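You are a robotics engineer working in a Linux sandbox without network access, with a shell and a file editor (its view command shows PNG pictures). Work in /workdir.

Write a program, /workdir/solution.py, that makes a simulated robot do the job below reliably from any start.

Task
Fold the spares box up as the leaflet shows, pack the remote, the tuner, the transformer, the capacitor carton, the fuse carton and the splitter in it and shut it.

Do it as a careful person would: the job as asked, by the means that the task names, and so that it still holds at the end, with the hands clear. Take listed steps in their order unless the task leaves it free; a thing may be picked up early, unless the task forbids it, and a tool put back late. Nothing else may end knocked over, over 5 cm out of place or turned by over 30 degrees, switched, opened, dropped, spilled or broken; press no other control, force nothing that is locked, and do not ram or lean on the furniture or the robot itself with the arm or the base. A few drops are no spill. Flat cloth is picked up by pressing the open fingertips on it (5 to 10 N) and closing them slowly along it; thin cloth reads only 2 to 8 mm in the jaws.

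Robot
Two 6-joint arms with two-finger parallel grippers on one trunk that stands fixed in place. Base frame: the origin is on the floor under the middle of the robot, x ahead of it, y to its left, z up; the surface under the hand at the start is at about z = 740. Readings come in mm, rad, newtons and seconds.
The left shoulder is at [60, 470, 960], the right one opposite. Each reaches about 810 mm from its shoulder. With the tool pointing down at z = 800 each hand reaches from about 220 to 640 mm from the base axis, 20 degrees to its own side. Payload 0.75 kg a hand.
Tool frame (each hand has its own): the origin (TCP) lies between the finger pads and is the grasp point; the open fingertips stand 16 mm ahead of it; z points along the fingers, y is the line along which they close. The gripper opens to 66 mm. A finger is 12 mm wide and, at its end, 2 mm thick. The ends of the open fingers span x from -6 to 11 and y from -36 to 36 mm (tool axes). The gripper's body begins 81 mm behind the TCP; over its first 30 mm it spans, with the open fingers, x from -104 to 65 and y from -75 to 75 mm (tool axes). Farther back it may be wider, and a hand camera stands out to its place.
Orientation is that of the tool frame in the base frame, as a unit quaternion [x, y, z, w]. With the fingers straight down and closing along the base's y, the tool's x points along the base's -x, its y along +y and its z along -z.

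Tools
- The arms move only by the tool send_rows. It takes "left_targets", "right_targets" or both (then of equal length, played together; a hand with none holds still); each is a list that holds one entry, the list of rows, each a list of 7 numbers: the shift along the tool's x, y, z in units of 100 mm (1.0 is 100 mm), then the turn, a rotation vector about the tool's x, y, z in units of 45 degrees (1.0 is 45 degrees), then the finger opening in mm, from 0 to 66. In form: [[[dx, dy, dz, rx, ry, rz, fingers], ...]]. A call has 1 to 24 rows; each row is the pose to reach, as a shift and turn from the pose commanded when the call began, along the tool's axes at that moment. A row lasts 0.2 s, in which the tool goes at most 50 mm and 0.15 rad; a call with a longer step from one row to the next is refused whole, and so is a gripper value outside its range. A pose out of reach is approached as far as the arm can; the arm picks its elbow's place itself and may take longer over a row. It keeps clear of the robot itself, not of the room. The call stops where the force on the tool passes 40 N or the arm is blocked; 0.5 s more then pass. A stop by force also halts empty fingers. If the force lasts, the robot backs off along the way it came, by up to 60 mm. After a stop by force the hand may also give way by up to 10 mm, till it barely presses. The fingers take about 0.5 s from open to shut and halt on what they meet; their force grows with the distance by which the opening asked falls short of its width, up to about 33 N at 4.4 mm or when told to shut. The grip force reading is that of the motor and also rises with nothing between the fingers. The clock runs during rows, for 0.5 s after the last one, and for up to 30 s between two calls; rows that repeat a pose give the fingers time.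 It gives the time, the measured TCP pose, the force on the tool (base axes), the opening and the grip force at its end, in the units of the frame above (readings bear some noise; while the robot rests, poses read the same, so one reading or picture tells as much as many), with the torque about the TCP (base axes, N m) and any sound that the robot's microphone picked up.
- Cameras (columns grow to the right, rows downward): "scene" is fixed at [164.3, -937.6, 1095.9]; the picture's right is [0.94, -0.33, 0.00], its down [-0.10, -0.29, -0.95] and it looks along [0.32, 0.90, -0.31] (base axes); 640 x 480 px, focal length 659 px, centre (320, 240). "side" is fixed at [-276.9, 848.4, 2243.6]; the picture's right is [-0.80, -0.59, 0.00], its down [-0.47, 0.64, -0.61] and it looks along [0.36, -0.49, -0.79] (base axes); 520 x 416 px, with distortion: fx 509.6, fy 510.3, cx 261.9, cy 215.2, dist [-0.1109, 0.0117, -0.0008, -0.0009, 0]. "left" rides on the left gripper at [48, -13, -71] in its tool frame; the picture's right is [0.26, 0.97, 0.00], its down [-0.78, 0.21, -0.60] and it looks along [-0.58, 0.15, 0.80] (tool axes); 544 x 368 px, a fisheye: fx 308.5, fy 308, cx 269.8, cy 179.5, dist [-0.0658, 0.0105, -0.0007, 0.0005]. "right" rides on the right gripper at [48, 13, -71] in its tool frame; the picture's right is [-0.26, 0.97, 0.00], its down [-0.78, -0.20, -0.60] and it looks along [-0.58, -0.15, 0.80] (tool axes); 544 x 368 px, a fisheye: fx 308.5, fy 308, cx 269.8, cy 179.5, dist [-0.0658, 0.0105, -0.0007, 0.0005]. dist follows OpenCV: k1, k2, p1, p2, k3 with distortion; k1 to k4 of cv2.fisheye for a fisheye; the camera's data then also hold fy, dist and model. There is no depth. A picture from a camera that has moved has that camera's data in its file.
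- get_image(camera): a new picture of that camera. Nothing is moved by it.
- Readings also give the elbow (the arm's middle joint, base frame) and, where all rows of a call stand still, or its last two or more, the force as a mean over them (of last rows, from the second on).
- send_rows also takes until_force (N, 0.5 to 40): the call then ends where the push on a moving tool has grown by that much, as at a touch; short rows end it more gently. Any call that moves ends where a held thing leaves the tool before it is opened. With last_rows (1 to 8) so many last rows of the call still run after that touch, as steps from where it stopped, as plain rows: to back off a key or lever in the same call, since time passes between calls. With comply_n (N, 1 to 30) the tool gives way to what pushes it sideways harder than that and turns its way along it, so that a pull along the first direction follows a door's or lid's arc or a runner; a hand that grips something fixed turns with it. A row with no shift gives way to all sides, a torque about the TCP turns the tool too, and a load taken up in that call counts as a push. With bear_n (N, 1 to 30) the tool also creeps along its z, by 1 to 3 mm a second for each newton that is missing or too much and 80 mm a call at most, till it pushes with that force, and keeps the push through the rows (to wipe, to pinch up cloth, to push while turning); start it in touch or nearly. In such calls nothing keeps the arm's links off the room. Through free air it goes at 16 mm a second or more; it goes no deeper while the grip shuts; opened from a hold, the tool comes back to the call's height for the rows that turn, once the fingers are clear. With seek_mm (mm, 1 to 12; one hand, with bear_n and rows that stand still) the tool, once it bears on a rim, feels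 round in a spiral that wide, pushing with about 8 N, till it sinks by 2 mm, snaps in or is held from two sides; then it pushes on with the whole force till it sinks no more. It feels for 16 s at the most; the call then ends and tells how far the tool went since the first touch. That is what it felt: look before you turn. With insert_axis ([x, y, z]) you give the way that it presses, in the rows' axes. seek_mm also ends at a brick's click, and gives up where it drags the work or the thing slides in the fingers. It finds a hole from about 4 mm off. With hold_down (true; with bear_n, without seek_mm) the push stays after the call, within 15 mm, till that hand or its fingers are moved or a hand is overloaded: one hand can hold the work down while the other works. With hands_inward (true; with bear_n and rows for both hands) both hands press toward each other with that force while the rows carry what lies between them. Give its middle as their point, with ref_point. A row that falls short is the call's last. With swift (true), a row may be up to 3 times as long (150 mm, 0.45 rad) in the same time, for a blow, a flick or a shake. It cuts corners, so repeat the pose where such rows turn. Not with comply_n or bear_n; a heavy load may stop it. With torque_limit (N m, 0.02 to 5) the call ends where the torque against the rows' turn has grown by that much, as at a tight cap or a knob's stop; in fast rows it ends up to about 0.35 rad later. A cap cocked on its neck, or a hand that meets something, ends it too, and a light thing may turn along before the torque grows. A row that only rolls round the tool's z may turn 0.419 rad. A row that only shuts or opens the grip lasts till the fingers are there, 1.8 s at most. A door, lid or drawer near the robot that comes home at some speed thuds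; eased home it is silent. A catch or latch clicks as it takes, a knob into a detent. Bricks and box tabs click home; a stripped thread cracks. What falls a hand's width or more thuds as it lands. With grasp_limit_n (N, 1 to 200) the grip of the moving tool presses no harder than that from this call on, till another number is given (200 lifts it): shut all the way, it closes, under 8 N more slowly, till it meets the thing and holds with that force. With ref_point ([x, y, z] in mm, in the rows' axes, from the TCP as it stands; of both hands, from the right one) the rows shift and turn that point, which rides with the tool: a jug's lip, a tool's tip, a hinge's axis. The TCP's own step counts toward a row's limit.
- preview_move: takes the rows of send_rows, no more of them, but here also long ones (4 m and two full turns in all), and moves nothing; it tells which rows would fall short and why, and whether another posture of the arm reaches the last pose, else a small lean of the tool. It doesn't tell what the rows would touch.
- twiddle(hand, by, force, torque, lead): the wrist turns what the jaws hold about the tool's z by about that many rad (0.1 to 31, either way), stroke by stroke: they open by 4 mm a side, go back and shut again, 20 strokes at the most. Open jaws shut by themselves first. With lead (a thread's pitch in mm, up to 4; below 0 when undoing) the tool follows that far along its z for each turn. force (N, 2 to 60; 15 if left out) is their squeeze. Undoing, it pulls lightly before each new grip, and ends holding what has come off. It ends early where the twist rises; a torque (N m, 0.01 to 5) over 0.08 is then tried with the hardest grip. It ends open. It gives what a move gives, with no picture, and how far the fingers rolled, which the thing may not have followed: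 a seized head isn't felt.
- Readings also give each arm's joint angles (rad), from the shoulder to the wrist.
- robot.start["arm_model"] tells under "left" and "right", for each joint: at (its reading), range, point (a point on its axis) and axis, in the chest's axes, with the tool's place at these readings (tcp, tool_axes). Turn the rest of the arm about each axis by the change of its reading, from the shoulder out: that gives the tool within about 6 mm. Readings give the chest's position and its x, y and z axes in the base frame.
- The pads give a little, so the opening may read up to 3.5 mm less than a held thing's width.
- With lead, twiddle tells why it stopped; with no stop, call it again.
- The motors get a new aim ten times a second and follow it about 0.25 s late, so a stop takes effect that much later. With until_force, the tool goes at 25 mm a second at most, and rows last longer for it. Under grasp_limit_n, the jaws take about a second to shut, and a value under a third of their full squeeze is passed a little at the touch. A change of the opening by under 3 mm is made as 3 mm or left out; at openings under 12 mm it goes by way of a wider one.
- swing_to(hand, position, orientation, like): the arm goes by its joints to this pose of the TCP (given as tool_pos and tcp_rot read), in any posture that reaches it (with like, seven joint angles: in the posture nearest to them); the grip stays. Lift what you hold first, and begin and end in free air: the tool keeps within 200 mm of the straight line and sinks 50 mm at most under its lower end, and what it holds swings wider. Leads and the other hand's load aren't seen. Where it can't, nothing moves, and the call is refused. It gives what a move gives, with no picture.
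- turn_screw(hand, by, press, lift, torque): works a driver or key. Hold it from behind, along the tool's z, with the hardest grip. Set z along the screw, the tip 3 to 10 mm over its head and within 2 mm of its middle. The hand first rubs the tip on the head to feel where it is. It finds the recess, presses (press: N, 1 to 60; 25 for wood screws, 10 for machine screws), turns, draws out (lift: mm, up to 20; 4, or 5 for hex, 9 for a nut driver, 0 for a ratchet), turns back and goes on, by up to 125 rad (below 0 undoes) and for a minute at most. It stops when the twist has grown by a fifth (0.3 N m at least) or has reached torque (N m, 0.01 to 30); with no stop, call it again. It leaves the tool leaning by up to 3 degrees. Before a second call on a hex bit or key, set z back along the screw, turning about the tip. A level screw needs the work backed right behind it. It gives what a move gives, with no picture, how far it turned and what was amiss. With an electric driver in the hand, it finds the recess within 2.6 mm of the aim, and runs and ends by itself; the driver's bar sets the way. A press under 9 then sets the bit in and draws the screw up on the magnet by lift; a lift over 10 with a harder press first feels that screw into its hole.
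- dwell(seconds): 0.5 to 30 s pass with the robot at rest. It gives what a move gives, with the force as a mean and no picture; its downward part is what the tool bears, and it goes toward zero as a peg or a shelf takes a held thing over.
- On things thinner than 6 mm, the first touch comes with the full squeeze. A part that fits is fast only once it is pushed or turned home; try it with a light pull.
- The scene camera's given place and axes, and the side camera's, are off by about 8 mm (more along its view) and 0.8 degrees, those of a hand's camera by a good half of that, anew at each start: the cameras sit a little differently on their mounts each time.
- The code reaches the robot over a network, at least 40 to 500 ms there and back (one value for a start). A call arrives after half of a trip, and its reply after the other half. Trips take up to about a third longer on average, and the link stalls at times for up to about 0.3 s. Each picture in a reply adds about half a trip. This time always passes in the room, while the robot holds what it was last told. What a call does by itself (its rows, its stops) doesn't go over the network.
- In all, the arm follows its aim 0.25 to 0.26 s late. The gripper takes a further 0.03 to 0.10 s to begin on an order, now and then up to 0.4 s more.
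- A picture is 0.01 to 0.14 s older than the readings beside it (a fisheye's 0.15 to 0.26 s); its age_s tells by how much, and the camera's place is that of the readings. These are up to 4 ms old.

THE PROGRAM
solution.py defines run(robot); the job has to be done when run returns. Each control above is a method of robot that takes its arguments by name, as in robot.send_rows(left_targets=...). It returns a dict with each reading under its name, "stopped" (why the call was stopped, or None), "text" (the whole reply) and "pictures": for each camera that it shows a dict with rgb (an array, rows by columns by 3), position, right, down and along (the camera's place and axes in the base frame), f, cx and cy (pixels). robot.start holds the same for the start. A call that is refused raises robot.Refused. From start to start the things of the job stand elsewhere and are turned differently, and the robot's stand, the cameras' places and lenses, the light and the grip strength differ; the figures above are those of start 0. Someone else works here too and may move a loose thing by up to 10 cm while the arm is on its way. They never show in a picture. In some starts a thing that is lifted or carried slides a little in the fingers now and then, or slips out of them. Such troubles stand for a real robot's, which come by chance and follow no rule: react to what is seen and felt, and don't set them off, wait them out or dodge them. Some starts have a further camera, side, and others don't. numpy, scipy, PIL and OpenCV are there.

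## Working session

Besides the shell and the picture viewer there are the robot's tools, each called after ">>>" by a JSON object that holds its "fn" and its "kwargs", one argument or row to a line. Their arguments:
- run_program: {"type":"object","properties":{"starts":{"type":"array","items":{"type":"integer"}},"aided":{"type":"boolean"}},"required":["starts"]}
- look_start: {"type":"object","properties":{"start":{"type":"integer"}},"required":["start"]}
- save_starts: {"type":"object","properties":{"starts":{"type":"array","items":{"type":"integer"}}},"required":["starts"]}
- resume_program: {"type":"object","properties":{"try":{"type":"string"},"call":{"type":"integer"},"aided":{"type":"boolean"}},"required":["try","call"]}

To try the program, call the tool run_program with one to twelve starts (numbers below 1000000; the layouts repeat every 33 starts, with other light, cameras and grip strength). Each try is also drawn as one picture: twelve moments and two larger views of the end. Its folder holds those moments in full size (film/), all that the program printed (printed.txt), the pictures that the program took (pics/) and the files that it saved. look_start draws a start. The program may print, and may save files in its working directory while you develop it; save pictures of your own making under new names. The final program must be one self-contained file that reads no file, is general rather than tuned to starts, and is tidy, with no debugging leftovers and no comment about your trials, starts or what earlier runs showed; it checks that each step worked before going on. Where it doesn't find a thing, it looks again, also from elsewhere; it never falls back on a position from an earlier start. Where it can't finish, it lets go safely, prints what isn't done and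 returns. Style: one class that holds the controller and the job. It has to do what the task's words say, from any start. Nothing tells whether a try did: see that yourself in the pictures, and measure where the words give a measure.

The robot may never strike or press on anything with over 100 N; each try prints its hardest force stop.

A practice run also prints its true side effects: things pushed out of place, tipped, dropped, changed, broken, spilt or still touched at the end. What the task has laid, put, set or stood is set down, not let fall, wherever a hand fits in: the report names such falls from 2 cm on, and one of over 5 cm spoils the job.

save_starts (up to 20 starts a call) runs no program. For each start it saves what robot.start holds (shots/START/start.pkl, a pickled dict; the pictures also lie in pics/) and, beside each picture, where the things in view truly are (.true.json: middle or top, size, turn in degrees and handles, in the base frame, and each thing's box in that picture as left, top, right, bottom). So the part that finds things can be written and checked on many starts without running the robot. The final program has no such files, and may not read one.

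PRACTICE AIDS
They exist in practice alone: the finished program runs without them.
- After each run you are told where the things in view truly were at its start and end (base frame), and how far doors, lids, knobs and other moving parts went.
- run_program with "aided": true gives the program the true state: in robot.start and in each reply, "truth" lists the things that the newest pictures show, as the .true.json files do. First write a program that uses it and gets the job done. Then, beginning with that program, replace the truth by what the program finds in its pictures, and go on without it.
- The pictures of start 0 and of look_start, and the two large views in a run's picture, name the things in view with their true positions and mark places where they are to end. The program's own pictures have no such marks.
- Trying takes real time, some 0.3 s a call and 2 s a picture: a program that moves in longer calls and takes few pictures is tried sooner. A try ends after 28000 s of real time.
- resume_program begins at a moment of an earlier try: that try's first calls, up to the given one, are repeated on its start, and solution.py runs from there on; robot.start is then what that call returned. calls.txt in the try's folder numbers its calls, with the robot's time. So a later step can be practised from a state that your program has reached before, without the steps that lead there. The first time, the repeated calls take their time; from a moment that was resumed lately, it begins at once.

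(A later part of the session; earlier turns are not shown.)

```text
truly, at the start (base frame, mm): spares box middle [378.0, -19.0, 741.0], turned 18.0 degrees; remote middle [482.0, 452.0, 749.0], turned 104.0 degrees; spares box inside top [377.0, -17.0, 743.0], turned 18.0 degrees; tuner middle [492.0, -372.0, 748.0], turned -43.0 degrees; transformer middle [513.0, 362.0, 756.0], turned -134.0 degrees; capacitor carton middle [400.0, -389.0, 755.0], turned 80.0 degrees; fuse carton middle [663.0, -108.0, 751.0], turned -157.0 degrees; splitter middle [296.0, -300.0, 750.0], turned 65.0 degrees; spares box left front ear middle [282.0, -175.0, 741.0], turned to -0.0 degrees (shut 90.0, open 0.0); spares box front wall middle [415.0, -128.0, 741.0], turned to -0.0 degrees (shut 90.0, open 0.0); spares box wall top middle [423.0, -154.0, 741.0], turned to -0.0 degrees (shut 90.0, open 0.0); spares box inner wall middle [432.0, -180.0, 741.0], turned to -0.0 degrees (shut 90.0, open 0.0); spares box left side middle [245.0, -63.0, 741.0], turned to 0.0 degrees (shut 90.0, open 0.0); spares box back wall middle [341.0, 91.0, 741.0], turned to -0.0 degrees (shut 90.0, open 0.0); spares box left back ear middle [208.0, 46.0, 741.0], turned to 0.0 degrees (shut 90.0, open 0.0); spares box lid middle [306.0, 196.0, 741.0], turned to 0.0 degrees (shut 90.0, open 0.0)
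truly, at the end (base frame, mm): spares box middle [378.0, -19.0, 741.0], turned 18.0 degrees; remote middle [482.0, 452.0, 749.0], turned 104.0 degrees; spares box inside top [377.0, -17.0, 743.0], turned 18.0 degrees; tuner middle [492.0, -372.0, 748.0], turned -43.0 degrees; transformer middle [513.0, 362.0, 756.0], turned -134.0 degrees; capacitor carton middle [400.0, -389.0, 755.0], turned 80.0 degrees; fuse carton middle [663.0, -108.0, 751.0], turned -157.0 degrees; splitter middle [296.0, -300.0, 750.0], turned 65.0 degrees; reflector screen middle [420.0, -513.0, 785.0], turned -90.0 degrees; spares box lid flap middle [273.0, 297.0, 741.0], turned to 0.0 degrees (shut 90.0, open 0.0); valve carton middle [268.0, 613.0, 775.0], turned -80.0 degrees; spares box right lid wing middle [429.0, 240.0, 741.0], turned to 0.0 degrees (shut 90.0, open 0.0); folded dipole middle [420.0, -608.0, 758.0], turned -90.0 degrees; spares box lid middle [306.0, 196.0, 741.0], turned to 0.0 degrees (shut 90.0, open 0.0); heat paste bottle middle [310.0, 672.0, 784.0], turned -100.0 degrees; spares box left front ear middle [282.0, -175.0, 741.0], turned to -0.0 degrees (shut 90.0, open 0.0)
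truly, parts that move: spares box left front ear turns from 90 (shut) to 0 (open) degrees: -0 at the start, -0 to -0 on the way, -0 at the end; spares box front wall turns from 90 (shut) to 0 (open) degrees: -0 at the start, -0 to -0 on the way, -0 at the end; spares box wall top turns from 90 (shut) to 0 (open) degrees: -0 at the start, -0 to -0 on the way, -0 at the end; spares box inner wall turns from 90 (shut) to 0 (open) degrees: -0 at the start, -0 to -0 on the way, -0 at the end; spares box left side turns from 90 (shut) to 0 (open) degrees: 0 at the start, 0 to 0 on the way, 0 at the end; spares box back wall turns from 90 (shut) to 0 (open) degrees: -0 at the start, -0 to -0 on the way, -0 at the end; spares box left back ear turns from 90 (shut) to 0 (open) degrees: 0 at the start, 0 to 0 on the way, 0 at the end; spares box lid turns from 90 (shut) to 0 (open) degrees: 0 at the start, 0 to 0 on the way, 0 at the end

start 61: the program ran to its end; ended at 1119 s after 695 calls; force stops 0; side effects: none; picture: runs/068_start61/film.png
truly, at the start (base frame, mm): spares box middle [333.0, -90.0, 741.0], turned 24.0 degrees; remote middle [261.0, 415.0, 749.0], turned -130.0 degrees; spares box inside top [333.0, -89.0, 743.0], turned 24.0 degrees; tuner middle [350.0, -372.0, 748.0], turned -6.0 degrees; transformer middle [458.0, 336.0, 756.0], turned 57.0 degrees; capacitor carton middle [359.0, -472.0, 755.0], turned 73.0 degrees; fuse carton middle [216.0, -357.0, 751.0], turned -151.0 degrees; splitter middle [271.0, -443.0, 750.0], turned 12.0 degrees; spares box back wall middle [286.0, 15.0, 741.0], turned to -0.0 degrees (shut 90.0, open 0.0); spares box lid middle [241.0, 116.0, 741.0], turned to -0.0 degrees (shut 90.0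, open 0.0); spares box right back ear middle [414.0, 73.0, 741.0], turned to 0.0 degrees (shut 90.0, open 0.0); spares box left back ear middle [158.0, -43.0, 741.0], turned to 0.0 degrees (shut 90.0, open 0.0); reflector screen middle [370.0, -563.0, 785.0], turned -90.0 degrees; spares box right lid wing middle [358.0, 173.0, 741.0], turned to 0.0 degrees (shut 90.0, open 0.0); spares box right side middle [462.0, -32.0, 741.0], turned to 0.0 degrees (shut 90.0, open 0.0); spares box left side middle [205.0, -148.0, 741.0], turned to 0.0 degrees (shut 90.0, open 0.0)
truly, at the end (base frame, mm): spares box middle [374.0, -44.0, 741.0], turned -2.0 degrees; remote middle [373.0, 16.0, 752.0], turned -92.0 degrees; spares box inside top [374.0, -42.0, 743.0], turned -2.0 degrees; tuner middle [443.0, -44.0, 751.0], turned 1.0 degrees; transformer middle [298.0, -38.0, 759.0], turned -2.0 degrees; capacitor carton middle [366.0, -32.0, 758.0], turned 175.0 degrees; fuse carton middle [334.0, -88.0, 754.0], turned 179.0 degrees; splitter middle [404.0, -92.0, 753.0], turned -4.0 degrees; spares box wall top middle [371.0, -132.0, 790.0], turned to 79.3 degrees (shut 90.0, open 0.0); spares box front wall middle [371.0, -136.0, 766.0], turned to 89.5 degrees (shut 90.0, open 0.0); spares box inner wall middle [371.0, -129.0, 767.0], turned to 99.7 degrees (shut 90.0, open 0.0); spares box lid flap middle [372.0, -125.0, 765.0], turned to 89.1 degrees (shut 90.0, open 0.0); spares box left front ear middle [284.0, -130.0, 766.0], turned to 89.6 degrees (shut 90.0, open 0.0); spares box right front ear middle [459.0, -135.0, 766.0], turned to 89.6 degrees (shut 90.0, open 0.0); spares box lid middle [374.0, -39.0, 787.0], turned to 91.2 degrees (shut 90.0, open 0.0);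 spares box back wall middle [377.0, 47.0, 766.0], turned to 90.2 degrees (shut 90.0, open 0.0)
truly, parts that move: spares box back wall turns from 90 (shut) to 0 (open) degrees: -0 at the start, -0.5 to 90.5 on the way, 90.2 at the end; spares box lid turns from 90 (shut) to 0 (open) degrees: -0 at the start, -7.3 to 91.2 on the way, 91.2 at the end; spares box right back ear turns from 90 (shut) to 0 (open) degrees: 0 at the start, -29.5 to 154.8 on the way, 89.8 at the end; spares box left back ear turns from 90 (shut) to 0 (open) degrees: 0 at the start, -26.4 to 157.5 on the way, 90 at the end; spares box right lid wing turns from 90 (shut) to 0 (open) degrees: 0 at the start, 0 to 157.1 on the way, 93.3 at the end; spares box right side turns from 90 (shut) to 0 (open) degrees: 0 at the start, 0 to 147.2 on the way, 88.7 at the end; spares box left side turns from 90 (shut) to 0 (open) degrees: 0 at the start, 0 to 145.7 on the way, 89.8 at the end; spares box left front ear turns from 90 (shut) to 0 (open) degrees: -0 at the start, -26.5 to 149.9 on the way, 89.6 at the end

start 62: the program ran to its end; ended at 1191 s after 568 calls; force stops 0; side effects: sp remote was dropped, not set down; remote was let fall 19 cm into its place; picture: runs/068_start62/film.png
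truly, at the start (base frame, mm): spares box middle [406.0, -203.0, 741.0], turned 18.0 degrees; remote middle [311.0, 240.0, 749.0], turned -51.0 degrees; spares box inside top [406.0, -202.0, 743.0], turned 18.0 degrees; tuner middle [568.0, -569.0, 748.0], turned -103.0 degrees; transformer middle [432.0, 199.0, 756.0], turned 160.0 degrees; capacitor carton middle [503.0, -433.0, 755.0], turned -169.0 degrees; fuse carton middle [324.0, -492.0, 751.0], turned -46.0 degrees; splitter middle [450.0, -552.0, 750.0], turned -173.0 degrees; spares box lid middle [338.0, 12.0, 741.0], turned to 0.0 degrees (shut 90.0, open 0.0); spares box left lid wing middle [212.0, -24.0, 741.0], turned to 0.0 degrees (shut 90.0, open 0.0); spares box back wall middle [371.0, -93.0, 741.0], turned to -0.0 degrees (shut 90.0, open 0.0); spares box left back ear middle [238.0, -136.0, 741.0], turned to 0.0 degrees (shut 90.0, open 0.0); spares box lid flap middle [306.0, 113.0, 741.0], turned to 0.0 degrees (shut 90.0, open 0.0); spares box right lid wing middle [462.0, 55.0, 741.0], turned to 0.0 degrees (shut 90.0, open 0.0); spares box right back ear middle [506.0, -51.0, 741.0], turned to 0.0 degrees (shut 90.0, open 0.0); spares box left side middle [272.0, -246.0, 741.0], turned to 0.0 degrees (shut 90.0, open 0.0)
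truly, at the end (base frame, mm): spares box middle [368.0, -14.0, 795.0], turned -2.0 degrees; remote middle [456.0, 87.0, 752.0], turned -89.0 degrees; spares box inside top [369.0, -12.0, 795.0], turned -2.0 degrees; tuner middle [568.0, -569.0, 748.0], turned -103.0 degrees; transformer middle [595.0, 229.0, 756.0], turned -180.0 degrees; capacitor carton middle [503.0, -433.0, 755.0], turned -169.0 degrees; fuse carton middle [324.0, -492.0, 751.0], turned -46.0 degrees; splitter middle [450.0, -552.0, 750.0], turned -173.0 degrees; spares box wall top middle [367.0, -58.0, 886.0], turned to 81.8 degrees (shut 90.0, open 0.0); spares box front wall middle [366.0, -75.0, 869.0], turned to 89.5 degrees (shut 90.0, open 0.0); spares box inner wall middle [366.0, -68.0, 866.0], turned to 97.2 degrees (shut 90.0, open 0.0); spares box right front ear middle [453.0, -75.0, 867.0], turned to 89.6 degrees (shut 90.0, open 0.0); spares box left front ear middle [279.0, -68.0, 866.0], turned to 89.6 degrees (shut 90.0, open 0.0); spares box right side middle [486.0, -5.0, 815.0], turned to 89.6 degrees (shut 90.0, open 0.0); spares box right back ear middle [462.0, 66.0, 764.0], turned to 92.5 degrees (shut 90.0, open 0.0); spares box left side middle [253.0, 5.0, 815.0], turned to 90.5 degrees (shut 90.0, open 0.0)
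truly, parts that move: spares box lid turns from 90 (shut) to 0 (open) degrees: 0 at the start, -4.2 to 12 on the way, -0 at the end; spares box left lid wing turns from 90 (shut) to 0 (open) degrees: 0 at the start, 0 to 154.6 on the way, 92 at the end; spares box back wall turns from 90 (shut) to 0 (open) degrees: -0 at the start, -0.1 to 90.5 on the way, 35.9 at the end; spares box left back ear turns from 90 (shut) to 0 (open) degrees: 0 at the start, -35.6 to 154 on the way, 88.6 at the end; spares box lid flap turns from 90 (shut) to 0 (open) degrees: 0 at the start, -14.8 to 101.7 on the way, 58.1 at the end; spares box right lid wing turns from 90 (shut) to 0 (open) degrees: 0 at the start, 0 to 155.6 on the way, 92.5 at the end; spares box right back ear turns from 90 (shut) to 0 (open) degrees: 0 at the start, -28.3 to 156.1 on the way, 92.5 at the end; spares box left side turns from 90 (shut) to 0 (open) degrees: 0 at the start, 0 to 148.6 on the way, 90.5 at the end

start 63: the program ran to its end; ended at 1112 s after 575 calls; force stops 0; side effects: sp remote was dropped, not set down; remote was let fall 19 cm into its place; picture: runs/068_start63/film.png
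truly, at the start (base frame, mm): spares box middle [364.0, -224.0, 741.0], turned 6.0 degrees; remote middle [274.0, 259.0, 749.0], turned -52.0 degrees; spares box inside top [363.0, -223.0, 743.0], turned 6.0 degrees; tuner middle [373.0, -571.0, 748.0], turned -151.0 degrees; transformer middle [390.0, 178.0, 756.0], turned -126.0 degrees; capacitor carton middle [292.0, -620.0, 755.0], turned 59.0 degrees; fuse carton middle [303.0, -501.0, 751.0], turned 174.0 degrees; splitter middle [439.0, -474.0, 750.0], turned 29.0 degrees; spares box lid middle [340.0, 1.0, 741.0], turned to 0.0 degrees (shut 90.0, open 0.0); spares box left lid wing middle [210.0, -9.0, 741.0], turned to 0.0 degrees (shut 90.0, open 0.0); spares box back wall middle [352.0, -109.0, 741.0], turned to -0.0 degrees (shut 90.0, open 0.0); spares box left back ear middle [212.0, -124.0, 741.0], turned to 0.0 degrees (shut 90.0, open 0.0); spares box lid flap middle [329.0, 106.0, 741.0], turned to 0.0 degrees (shut 90.0, open 0.0); spares box right lid wing middle [470.0, 18.0, 741.0], turned to 0.0 degrees (shut 90.0, open 0.0); spares box right back ear middle [491.0, -95.0, 741.0], turned to 0.0 degrees (shut 90.0, open 0.0); spares box left side middle [224.0, -239.0, 741.0], turned to 0.0 degrees (shut 90.0, open 0.0)
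truly, at the end (base frame, mm): spares box middle [369.0, -18.0, 791.0], turned 0.0 degrees; remote middle [424.0, 86.0, 752.0], turned -86.0 degrees; spares box inside top [369.0, -16.0, 791.0], turned 0.0 degrees; tuner middle [373.0, -571.0, 748.0], turned -151.0 degrees; transformer middle [594.0, 234.0, 756.0], turned 3.0 degrees; capacitor carton middle [292.0, -620.0, 755.0], turned 59.0 degrees; fuse carton middle [303.0, -501.0, 751.0], turned 174.0 degrees; splitter middle [439.0, -474.0, 750.0], turned 29.0 degrees; spares box wall top middle [369.0, -67.0, 880.0], turned to 81.9 degrees (shut 90.0, open 0.0); spares box front wall middle [370.0, -82.0, 861.0], turned to 89.5 degrees (shut 90.0, open 0.0); spares box inner wall middle [370.0, -76.0, 858.0], turned to 97.2 degrees (shut 90.0, open 0.0); spares box right front ear middle [457.0, -79.0, 859.0], turned to 89.6 degrees (shut 90.0, open 0.0); spares box left front ear middle [282.0, -80.0, 859.0], turned to 89.6 degrees (shut 90.0, open 0.0); spares box right side middle [486.0, -5.0, 811.0], turned to 89.5 degrees (shut 90.0, open 0.0); spares box right back ear middle [459.0, 68.0, 765.0], turned to 93.6 degrees (shut 90.0, open 0.0); spares box left side middle [253.0, -6.0, 811.0], turned to 90.2 degrees (shut 90.0, open 0.0)
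truly, parts that move: spares box lid turns from 90 (shut) to 0 (open) degrees: 0 at the start, -6.6 to 12.5 on the way, -0 at the end; spares box left lid wing turns from 90 (shut) to 0 (open) degrees: 0 at the start, -1 to 155.4 on the way, 92.6 at the end; spares box back wall turns from 90 (shut) to 0 (open) degrees: -0 at the start, -0.3 to 90.5 on the way, 32.8 at the end; spares box left back ear turns from 90 (shut) to 0 (open) degrees: 0 at the start, -24.6 to 155.9 on the way, 89.2 at the end; spares box lid flap turns from 90 (shut) to 0 (open) degrees: 0 at the start, -16.5 to 102.1 on the way, 58.2 at the end; spares box right lid wing turns from 90 (shut) to 0 (open) degrees: 0 at the start, 0 to 154.3 on the way, 90.1 at the end; spares box right back ear turns from 90 (shut) to 0 (open) degrees: 0 at the start, -29.2 to 155.5 on the way, 93.6 at the end; spares box left side turns from 90 (shut) to 0 (open) degrees: 0 at the start, 0 to 145 on the way, 90.2 at the end

start 64: the program ran to its end; ended at 1207 s after 749 calls; force stops 0; side effects: none; picture: runs/068_start64/film.png
truly, at the start (base frame, mm): spares box middle [357.0, -119.0, 741.0], turned -17.0 degrees; remote middle [414.0, 305.0, 749.0], turned -98.0 degrees; spares box inside top [358.0, -118.0, 743.0], turned -17.0 degrees; tuner middle [447.0, -365.0, 748.0], turned -132.0 degrees; transformer middle [343.0, 387.0, 756.0], turned -63.0 degrees; capacitor carton middle [346.0, -432.0, 755.0], turned -155.0 degrees; fuse carton middle [362.0, -517.0, 751.0], turned 133.0 degrees; splitter middle [219.0, -353.0, 750.0], turned -44.0 degrees; spares box left back ear middle [256.0, 31.0, 741.0], turned to 0.0 degrees (shut 90.0, open 0.0); spares box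 left side middle [223.0, -79.0, 741.0], turned to 0.0 degrees (shut 90.0, open 0.0); spares box back wall middle [391.0, -8.0, 741.0], turned to -0.0 degrees (shut 90.0, open 0.0); spares box left lid wing middle [298.0, 138.0, 741.0], turned to 0.0 degrees (shut 90.0, open 0.0); spares box lid middle [422.0, 97.0, 741.0], turned to 0.0 degrees (shut 90.0, open 0.0); spares box right front ear middle [458.0, -272.0, 741.0], turned to -0.0 degrees (shut 90.0, open 0.0); spares box left front ear middle [189.0, -191.0, 741.0], turned to -0.0 degrees (shut 90.0, open 0.0); spares box inner wall middle [309.0, -282.0, 741.0], turned to 0.0 degrees (shut 90.0, open 0.0)
truly, at the end (base frame, mm): spares box middle [375.0, -37.0, 741.0], turned -2.0 degrees; remote middle [378.0, 21.0, 752.0], turned -91.0 degrees; spares box inside top [375.0, -35.0, 743.0], turned -2.0 degrees; tuner middle [429.0, -36.0, 751.0], turned 178.0 degrees; transformer middle [297.0, -32.0, 759.0], turned -2.0 degrees; capacitor carton middle [364.0, -23.0, 758.0], turned 178.0 degrees; fuse carton middle [341.0, -81.0, 754.0], turned 178.0 degrees; splitter middle [405.0, -78.0, 753.0], turned 177.0 degrees; spares box wall top middle [373.0, -125.0, 790.0], turned to 78.7 degrees (shut 90.0, open 0.0); spares box front wall middle [373.0, -129.0, 766.0], turned to 89.5 degrees (shut 90.0, open 0.0); spares box inner wall middle [373.0, -121.0, 767.0], turned to 100.3 degrees (shut 90.0, open 0.0); spares box lid flap middle [373.0, -118.0, 765.0], turned to 89.1 degrees (shut 90.0, open 0.0); spares box right front ear middle [460.0, -128.0, 766.0], turned to 89.6 degrees (shut 90.0, open 0.0); spares box back wall middle [378.0, 55.0, 766.0], turned to 90.3 degrees (shut 90.0, open 0.0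); spares box lid middle [375.0, -32.0, 787.0], turned to 91.2 degrees (shut 90.0, open 0.0); spares box left back ear middle [288.0, 54.0, 766.0], turned to 89.8 degrees (shut 90.0, open 0.0)
truly, parts that move: spares box left back ear turns from 90 (shut) to 0 (open) degrees: 0 at the start, -22.6 to 156.4 on the way, 89.8 at the end; spares box left side turns from 90 (shut) to 0 (open) degrees: 0 at the start, 0 to 144.3 on the way, 89.9 at the end; spares box back wall turns from 90 (shut) to 0 (open) degrees: -0 at the start, -0.4 to 90.5 on the way, 90.3 at the end; spares box left lid wing turns from 90 (shut) to 0 (open) degrees: 0 at the start, 0 to 154.1 on the way, 91.1 at the end; spares box lid turns from 90 (shut) to 0 (open) degrees: 0 at the start, -6.4 to 91.2 on the way, 91.2 at the end; spares box right front ear turns from 90 (shut) to 0 (open) degrees: -0 at the start, -34.5 to 146.2 on the way, 89.6 at the end; spares box left front ear turns from 90 (shut) to 0 (open) degrees: -0 at the start, -22.7 to 149.3 on the way, 89.6 at the end; spares box inner wall turns from 90 (shut) to 0 (open) degrees: 0 at the start, 0 to 110.5 on the way, 100.3 at the end

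start 65: the program ran to its end; ended at 1367 s after 777 calls; force stops 0; side effects: none; picture: runs/068_start65/film.png
truly, at the start (base frame, mm): spares box middle [403.0, -108.0, 741.0], turned -3.0 degrees; remote middle [340.0, 299.0, 749.0], turned 82.0 degrees; spares box inside top [403.0, -106.0, 743.0], turned -3.0 degrees; tuner middle [609.0, -361.0, 748.0], turned -133.0 degrees; transformer middle [437.0, 369.0, 756.0], turned 85.0 degrees; capacitor carton middle [343.0, -519.0, 755.0], turned 60.0 degrees; fuse carton middle [460.0, -436.0, 751.0], turned -11.0 degrees; splitter middle [562.0, -467.0, 750.0], turned -137.0 degrees; spares box inner wall middle [393.0, -278.0, 741.0], turned to 0.0 degrees (shut 90.0, open 0.0); spares box left back ear middle [269.0, 15.0, 741.0], turned to 0.0 degrees (shut 90.0, open 0.0); spares box wall top middle [394.0, -251.0, 741.0], turned to -0.0 degrees (shut 90.0, open 0.0); spares box left side middle [262.0, -100.0, 741.0], turned to 0.0 degrees (shut 90.0, open 0.0); reflector screen middle [470.0, -613.0, 785.0], turned -90.0 degrees; spares box front wall middle [396.0, -224.0, 741.0], turned to -0.0 degrees (shut 90.0, open 0.0); spares box back wall middle [409.0, 8.0, 741.0], turned to -0.0 degrees (shut 90.0, open 0.0); spares box left lid wing middle [285.0, 129.0, 741.0], turned to 0.0 degrees (shut 90.0, open 0.0)
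truly, at the end (base frame, mm): spares box middle [390.0, -40.0, 741.0], turned 0.0 degrees; remote middle [377.0, 21.0, 752.0], turned 90.0 degrees; spares box inside top [390.0, -38.0, 743.0], turned 0.0 degrees; tuner middle [447.0, -38.0, 751.0], turned -179.0 degrees; transformer middle [315.0, -34.0, 759.0], turned 179.0 degrees; capacitor carton middle [383.0, -32.0, 758.0], turned 175.0 degrees; fuse carton middle [352.0, -85.0, 754.0], turned 0.0 degrees; splitter middle [424.0, -86.0, 753.0], turned 178.0 degrees; spares box wall top middle [389.0, -128.0, 790.0], turned to 81.1 degrees (shut 90.0, open 0.0); spares box lid flap middle [389.0, -120.0, 770.0], turned to 87.3 degrees (shut 90.0, open 0.0); spares box front wall middle [389.0, -131.0, 766.0], turned to 89.5 degrees (shut 90.0, open 0.0); spares box inner wall middle [389.0, -124.0, 767.0], turned to 97.9 degrees (shut 90.0, open 0.0); spares box left front ear middle [302.0, -127.0, 766.0], turned to 89.6 degrees (shut 90.0, open 0.0); spares box right front ear middle [477.0, -129.0, 766.0], turned to 89.6 degrees (shut 90.0, open 0.0); spares box back wall middle [390.0, 53.0, 766.0], turned to 87.5 degrees (shut 90.0, open 0.0); spares box lid middle [390.0, -33.0, 790.0], turned to 92.4 degrees (shut 90.0, open 0.0)
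truly, parts that move: spares box inner wall turns from 90 (shut) to 0 (open) degrees: 0 at the start, 0 to 107.9 on the way, 97.9 at the end; spares box left back ear turns from 90 (shut) to 0 (open) degrees: 0 at the start, -27.7 to 155.3 on the way, 89.4 at the end; spares box wall top turns from 90 (shut) to 0 (open) degrees: -0 at the start, -0.2 to 97.1 on the way, 81.1 at the end; spares box left side turns from 90 (shut) to 0 (open) degrees: 0 at the start, 0 to 146.4 on the way, 90.1 at the end; spares box front wall turns from 90 (shut) to 0 (open) degrees: -0 at the start, -0 to 90.7 on the way, 89.5 at the end; spares box back wall turns from 90 (shut) to 0 (open) degrees: -0 at the start, -0.1 to 90.5 on the way, 87.5 at the end; spares box left lid wing turns from 90 (shut) to 0 (open) degrees: 0 at the start, 0 to 152.8 on the way, 90.8 at the end; spares box left front ear turns from 90 (shut) to 0 (open) degrees: -0 at the start, -27.8 to 147.1 on the way, 89.6 at the end

start 51: the program ran to its end; ended at 1358 s after 751 calls; force stops 0; side effects: none; picture: runs/068_start51/film.png
truly, at the start (base frame, mm): spares box middle [353.0, -72.0, 741.0], turned -10.0 degrees; remote middle [396.0, 430.0, 749.0], turned -149.0 degrees; spares box inside top [353.0, -70.0, 743.0], turned -10.0 degrees; tuner middle [224.0, -361.0, 748.0], turned -150.0 degrees; transformer middle [523.0, 287.0, 756.0], turned -169.0 degrees; capacitor carton middle [407.0, -355.0, 755.0], turned 159.0 degrees; fuse carton middle [499.0, -334.0, 751.0], turned 97.0 degrees; splitter middle [372.0, -445.0, 750.0], turned 151.0 degrees; spares box back wall middle [373.0, 42.0, 741.0], turned to -0.0 degrees (shut 90.0, open 0.0); spares box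 left back ear middle [234.0, 65.0, 741.0], turned to 0.0 degrees (shut 90.0, open 0.0); spares box lid middle [391.0, 151.0, 741.0], turned to 0.0 degrees (shut 90.0, open 0.0); spares box left side middle [214.0, -48.0, 741.0], turned to 0.0 degrees (shut 90.0, open 0.0); spares box right back ear middle [511.0, 17.0, 741.0], turned to 0.0 degrees (shut 90.0, open 0.0); spares box right side middle [491.0, -96.0, 741.0], turned to 0.0 degrees (shut 90.0, open 0.0); spares box left lid wing middle [263.0, 176.0, 741.0], turned to 0.0 degrees (shut 90.0, open 0.0); spares box front wall middle [333.0, -186.0, 741.0], turned to -0.0 degrees (shut 90.0, open 0.0)
truly, at the end (base frame, mm): spares box middle [370.0, -40.0, 741.0], turned -1.0 degrees; remote middle [366.0, 19.0, 752.0], turned -90.0 degrees; spares box inside top [370.0, -39.0, 743.0], turned -1.0 degrees; tuner middle [438.0, -41.0, 751.0], turned 0.0 degrees; transformer middle [296.0, -38.0, 759.0], turned -180.0 degrees; capacitor carton middle [360.0, -35.0, 758.0], turned 173.0 degrees; fuse carton middle [328.0, -88.0, 754.0], turned -2.0 degrees; splitter middle [404.0, -89.0, 753.0], turned 178.0 degrees; spares box wall top middle [369.0, -129.0, 790.0], turned to 80.1 degrees (shut 90.0, open 0.0); spares box front wall middle [369.0, -132.0, 766.0], turned to 89.5 degrees (shut 90.0, open 0.0); spares box lid flap middle [369.0, -121.0, 769.0], turned to 86.9 degrees (shut 90.0, open 0.0); spares box inner wall middle [369.0, -125.0, 767.0], turned to 98.9 degrees (shut 90.0, open 0.0); spares box left front ear middle [281.0, -127.0, 766.0], turned to 89.6 degrees (shut 90.0, open 0.0); spares box right front ear middle [456.0, -130.0, 766.0], turned to 89.6 degrees (shut 90.0, open 0.0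); spares box back wall middle [371.0, 52.0, 766.0], turned to 87.5 degrees (shut 90.0, open 0.0); spares box lid middle [370.0, -33.0, 789.0], turned to 92.7 degrees (shut 90.0, open 0.0)
truly, parts that move: spares box back wall turns from 90 (shut) to 0 (open) degrees: -0 at the start, -0.4 to 90.5 on the way, 87.5 at the end; spares box left back ear turns from 90 (shut) to 0 (open) degrees: 0 at the start, -27.9 to 154.3 on the way, 89.4 at the end; spares box lid turns from 90 (shut) to 0 (open) degrees: 0 at the start, -7 to 92.7 on the way, 92.7 at the end; spares box left side turns from 90 (shut) to 0 (open) degrees: 0 at the start, 0 to 146.7 on the way, 89.7 at the end; spares box right back ear turns from 90 (shut) to 0 (open) degrees: 0 at the start, -27.9 to 154.5 on the way, 89.9 at the end; spares box right side turns from 90 (shut) to 0 (open) degrees: 0 at the start, 0 to 146.7 on the way, 88.7 at the end; spares box left lid wing turns from 90 (shut) to 0 (open) degrees: 0 at the start, 0 to 156.3 on the way, 92.9 at the end; spares box front wall turns from 90 (shut) to 0 (open) degrees: -0 at the start, -0 to 90.7 on the way, 89.5 at the end

start 66: the program ran to its end; ended at 1381 s after 744 calls; force stops 0; side effects: none; picture: runs/068_start66/film.png
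truly, at the start (base frame, mm): spares box middle [394.0, -49.0, 741.0], turned -6.0 degrees; remote middle [394.0, 402.0, 749.0], turned -175.0 degrees; spares box inside top [394.0, -47.0, 743.0], turned -6.0 degrees; tuner middle [415.0, -426.0, 748.0], turned -163.0 degrees; transformer middle [597.0, 379.0, 756.0], turned -124.0 degrees; capacitor carton middle [445.0, -330.0, 755.0], turned 98.0 degrees; fuse carton middle [555.0, -458.0, 751.0], turned -68.0 degrees; splitter middle [327.0, -318.0, 750.0], turned 14.0 degrees; spares box back wall middle [406.0, 66.0, 741.0], turned to -0.0 degrees (shut 90.0, open 0.0); spares box left back ear middle [266.0, 80.0, 741.0], turned to 0.0 degrees (shut 90.0, open 0.0); spares box left side middle [254.0, -34.0, 741.0], turned to 0.0 degrees (shut 90.0, open 0.0); spares box lid middle [417.0, 176.0, 741.0], turned to 0.0 degrees (shut 90.0, open 0.0); spares box left lid wing middle [287.0, 193.0, 741.0], turned to 0.0 degrees (shut 90.0, open 0.0); spares box right back ear middle [545.0, 51.0, 741.0], turned to 0.0 degrees (shut 90.0, open 0.0); spares box front wall middle [382.0, -164.0, 741.0], turned to -0.0 degrees (shut 90.0, open 0.0); spares box right side middle [534.0, -63.0, 741.0], turned to 0.0 degrees (shut 90.0, open 0.0)
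truly, at the end (base frame, mm): spares box middle [389.0, -41.0, 741.0], turned 0.0 degrees; remote middle [388.0, 18.0, 752.0], turned -92.0 degrees; spares box inside top [389.0, -39.0, 743.0], turned 0.0 degrees; tuner middle [450.0, -43.0, 751.0], turned 179.0 degrees; transformer middle [314.0, -40.0, 759.0], turned 178.0 degrees; capacitor carton middle [380.0, -35.0, 758.0], turned -3.0 degrees; fuse carton middle [353.0, -88.0, 754.0], turned 0.0 degrees; splitter middle [422.0, -88.0, 753.0], turned 1.0 degrees; spares box wall top middle [389.0, -129.0, 790.0], turned to 79.5 degrees (shut 90.0, open 0.0); spares box front wall middle [388.0, -132.0, 766.0], turned to 89.5 degrees (shut 90.0, open 0.0); spares box inner wall middle [389.0, -125.0, 767.0], turned to 99.5 degrees (shut 90.0, open 0.0); spares box lid flap middle [389.0, -122.0, 766.0], turned to 89.3 degrees (shut 90.0, open 0.0); spares box left front ear middle [301.0, -129.0, 766.0], turned to 89.6 degrees (shut 90.0, open 0.0); spares box right front ear middle [476.0, -129.0, 766.0], turned to 89.6 degrees (shut 90.0, open 0.0); spares box back wall middle [389.0, 51.0, 766.0], turned to 90.3 degrees (shut 90.0, open 0.0); spares box lid middle [389.0, -36.0, 787.0], turned to 91.1 degrees (shut 90.0, open 0.0)
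truly, parts that move: spares box back wall turns from 90 (shut) to 0 (open) degrees: -0 at the start, -0.3 to 90.5 on the way, 90.3 at the end; spares box left back ear turns from 90 (shut) to 0 (open) degrees: 0 at the start, -15.8 to 157.2 on the way, 90 at the end; spares box left side turns from 90 (shut) to 0 (open) degrees: 0 at the start, -0.1 to 141.9 on the way, 89.5 at the end; spares box lid turns from 90 (shut) to 0 (open) degrees: 0 at the start, -6.4 to 91.1 on the way, 91.1 at the end; spares box left lid wing turns from 90 (shut) to 0 (open) degrees: 0 at the start, 0 to 153.9 on the way, 91.4 at the end; spares box right back ear turns from 90 (shut) to 0 (open) degrees: 0 at the start, -15.9 to 156.1 on the way, 89.7 at the end; spares box front wall turns from 90 (shut) to 0 (open) degrees: -0 at the start, -0 to 92.3 on the way, 89.5 at the end; spares box right side turns from 90 (shut) to 0 (open) degrees: 0 at the start, 0 to 141.8 on the way, 88.8 at the end

start 67: the program ran to its end; ended at 1370 s after 784 calls; force stops 0; side effects: none; picture: runs/068_start67/film.png
truly, at the start (base frame, mm): spares box middle [347.0, -124.0, 741.0], turned -4.0 degrees; remote middle [358.0, 314.0, 749.0], turned -103.0 degrees; spares box inside top [347.0, -122.0, 743.0], turned -4.0 degrees; tuner middle [378.0, -444.0, 748.0], turned 93.0 degrees; transformer middle [536.0, 244.0, 756.0], turned 135.0 degrees; capacitor carton middle [278.0, -457.0, 755.0], turned -43.0 degrees; fuse carton middle [531.0, -326.0, 751.0], turned 141.0 degrees; splitter middle [495.0, -488.0, 750.0], turned -156.0 degrees; spares box back wall middle [354.0, -8.0, 741.0], turned to -0.0 degrees (shut 90.0, open 0.0); spares box left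 back ear middle [214.0, 0.0, 741.0], turned to 0.0 degrees (shut 90.0, open 0.0); spares box lid middle [361.0, 102.0, 741.0], turned to 0.0 degrees (shut 90.0, open 0.0); spares box left lid wing middle [231.0, 114.0, 741.0], turned to 0.0 degrees (shut 90.0, open 0.0); spares box left side middle [206.0, -115.0, 741.0], turned to 0.0 degrees (shut 90.0, open 0.0); spares box inner wall middle [336.0, -293.0, 741.0], turned to 0.0 degrees (shut 90.0, open 0.0); spares box wall top middle [338.0, -266.0, 741.0], turned to -0.0 degrees (shut 90.0, open 0.0); spares box right back ear middle [494.0, -18.0, 741.0], turned to 0.0 degrees (shut 90.0, open 0.0)
truly, at the end (base frame, mm): spares box middle [375.0, -43.0, 741.0], turned 0.0 degrees; remote middle [374.0, 17.0, 752.0], turned -90.0 degrees; spares box inside top [375.0, -41.0, 743.0], turned 0.0 degrees; tuner middle [439.0, -42.0, 751.0], turned -1.0 degrees; transformer middle [303.0, -38.0, 759.0], turned 179.0 degrees; capacitor carton middle [366.0, -37.0, 758.0], turned -4.0 degrees; fuse carton middle [337.0, -88.0, 754.0], turned 180.0 degrees; splitter middle [407.0, -89.0, 753.0], turned -178.0 degrees; spares box wall top middle [374.0, -131.0, 790.0], turned to 78.0 degrees (shut 90.0, open 0.0); spares box lid flap middle [374.0, -123.0, 774.0], turned to 88.1 degrees (shut 90.0, open 0.0); spares box front wall middle [374.0, -134.0, 766.0], turned to 89.5 degrees (shut 90.0, open 0.0); spares box inner wall middle [374.0, -127.0, 767.0], turned to 101.0 degrees (shut 90.0, open 0.0); spares box left front ear middle [287.0, -130.0, 766.0], turned to 89.6 degrees (shut 90.0, open 0.0); spares box lid middle [375.0, -35.0, 792.0], turned to 91.3 degrees (shut 90.0, open 0.0); spares box back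 wall middle [375.0, 50.0, 766.0], turned to 87.3 degrees (shut 90.0, open 0.0); spares box right front ear middle [462.0, -132.0, 766.0], turned to 89.6 degrees (shut 90.0, open 0.0)
truly, parts that move: spares box back wall turns from 90 (shut) to 0 (open) degrees: -0 at the start, -0.4 to 90.5 on the way, 87.3 at the end; spares box left back ear turns from 90 (shut) to 0 (open) degrees: 0 at the start, -27.9 to 156 on the way, 89.4 at the end; spares box lid turns from 90 (shut) to 0 (open) degrees: 0 at the start, -7.2 to 91.3 on the way, 91.3 at the end; spares box left lid wing turns from 90 (shut) to 0 (open) degrees: 0 at the start, 0 to 157.3 on the way, 93.5 at the end; spares box left side turns from 90 (shut) to 0 (open) degrees: 0 at the start, 0 to 146.7 on the way, 89.7 at the end; spares box inner wall turns from 90 (shut) to 0 (open) degrees: 0 at the start, 0 to 110.4 on the way, 101 at the end; spares box wall top turns from 90 (shut) to 0 (open) degrees: -0 at the start, -0.1 to 91.6 on the way, 78 at the end; spares box right back ear turns from 90 (shut) to 0 (open) degrees: 0 at the start, -38.8 to 155.5 on the way, 89.6 at the end
```

```bash
cd /workdir; cat > sm <<'E'
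#!/bin/bash
for d in runs/$1_*; do r=$(basename $d); echo "== $r $(./lg $r | grep -E "TROUBLE|FAILED|FINISHED|HIDDEN|DROPPED|!!" | grep -v -E "heard: click, click$|!! stopped in row [0-9]+ \((left|right) hand\): the held thing left the tool; the commanded pose is now the measured one stopped" | cut -c1-110 | tr '\n' ';')"; done
E
chmod +x sm; ./sm 068; ./ls2 '068*'
```

```text
== 068_start51 751 FINISHED;
== 068_start56 545 HIDDEN remote;564 TROUBLE the remote cannot be taken;611 !! stopped in row 2 (right hand): the force on the tool passed its limit at 53 N (the readings are from af;611 TROUBLE stopped in row 2 (right hand): the force on the tool passed its limit at 53 N (the readings are fr;847 FINISHED;
== 068_start57 603 HIDDEN transformer;660 TROUBLE the transformer is nowhere to be seen;712 TROUBLE the transformer is nowhere to be seen;764 TROUBLE the transformer is nowhere to be seen;816 TROUBLE the transformer is nowhere to be seen;868 TROUBLE the transformer is nowhere to be seen;874 TROUBLE the transformer is not in the box;874 FAILED pack the transformer the transformer is not in the box;
== 068_start58 705 !! stopped in row 12 (right hand): the held thing left the tool; the commanded pose is now the measured on;705 TROUBLE stopped in row 12 (right hand): the held thing left the tool; the commanded pose is now the measur;735 TROUBLE stopped in row 2 (right hand): the held thing left the tool; the commanded pose is now the measure;777 FINISHED;
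== 068_start60 358 TROUBLE the fuse carton cannot be taken;658 TROUBLE the fuse carton cannot be taken;958 TROUBLE the fuse carton cannot be taken;1258 TROUBLE the fuse carton cannot be taken;1558 TROUBLE the fuse carton cannot be taken;1560 TROUBLE the fuse carton is in the way;1560 FAILED make room the fuse carton is in the way;
== 068_start61 695 FINISHED;
== 068_start62 552 DROPPED remote from (80,144,222) to (88,110,12,-89);552 TROUBLE injected;567 TROUBLE the box is lost from sight;567 FAILED pack the remote the box is lost from sight;
== 068_start63 559 DROPPED remote from (58,127,218) to (56,118,12,-86);559 TROUBLE injected;574 TROUBLE the box is lost from sight;574 FAILED pack the remote the box is lost from sight;
== 068_start64 546 TROUBLE the tuner is not in the fingers;749 FINISHED;
== 068_start65 532 TROUBLE the remote is not in the fingers;777 FINISHED;
== 068_start66 744 FINISHED;
== 068_start67 74 TROUBLE the remote is not in the fingers;96 TROUBLE stopped in row 3 (left hand): the held thing left the tool; the commanded pose is now the measured ;784 FINISHED;
068_51 70/57 71/82(0,-2,g35|0) 75/94(-1,-4,g33|-1) 76/118(-1,-4,g30|-1) 75/123(2,-1,g29|-4) 79/124(4,0,g30|-4) 83/95(-1,-2,g32|-7) 92/89 bW88/87
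068_56 67/57 71/82(2,0,g35|-1) 72/99(1,-2,g32|-1) 73/118(3,-1,g30|-1) 76/119(3,0,g30|-2) 79/119(4,0,g30|-3) 82/95(0,-1,g30|-5) 92/89 bW90/89
068_58 66/58 70/88(1,0,g35|-2) 71/102(-1,-2,g33|-2) 73/121(1,-1,g31|-3) 75/124(2,-1,g31|-4) 78/122(2,1,g31|-5) 82/95(0,0,g33|-7) 91/89 bW90/89
068_61 69/57 70/85(-2,-2,g35|-3) 72/102(-2,-2,g32|-3) 73/124(-1,-2,g28|-4) 77/124(-1,-2,g28|-5) 79/121(1,-1,g31|-7) 82/95(-2,-1,g32|-8) 91/89 bW90/90
068_64 68/57 70/85(1,0,g35|-1) 71/99(0,0,g33|-1) 72/117(0,0,g28|-2) 76/122(1,-2,g28|-2) 80/121(2,0,g32|-4) 82/95(1,1,g32|-5) 91/89 bW90/87
068_65 68/58 71/82(1,0,g35|-1) 72/101(1,-1,g32|-1) 73/119(2,-1,g30|-1) 74/126(4,0,g29|-5) 78/126(6,2,g30|-5) 82/95(1,1,g30|-5) 92/89 bW88/87
068_66 67/58 70/84(1,-1,g35|-2) 71/98(-1,0,g33|-2) 72/117(1,-2,g30|-2) 75/122(3,-1,g29|-3) 79/121(3,-1,g30|-4) 81/95(0,1,g32|-6) 91/90 bW90/89
068_67 68/58 70/86(2,1,g35|-1) 71/104(1,0,g32|-2) 72/122(1,-1,g28|-2) 74/126(3,1,g28|-3) 78/128(5,3,g29|-5) 81/95(1,2,g34|-6) 91/89 bW87/87
```

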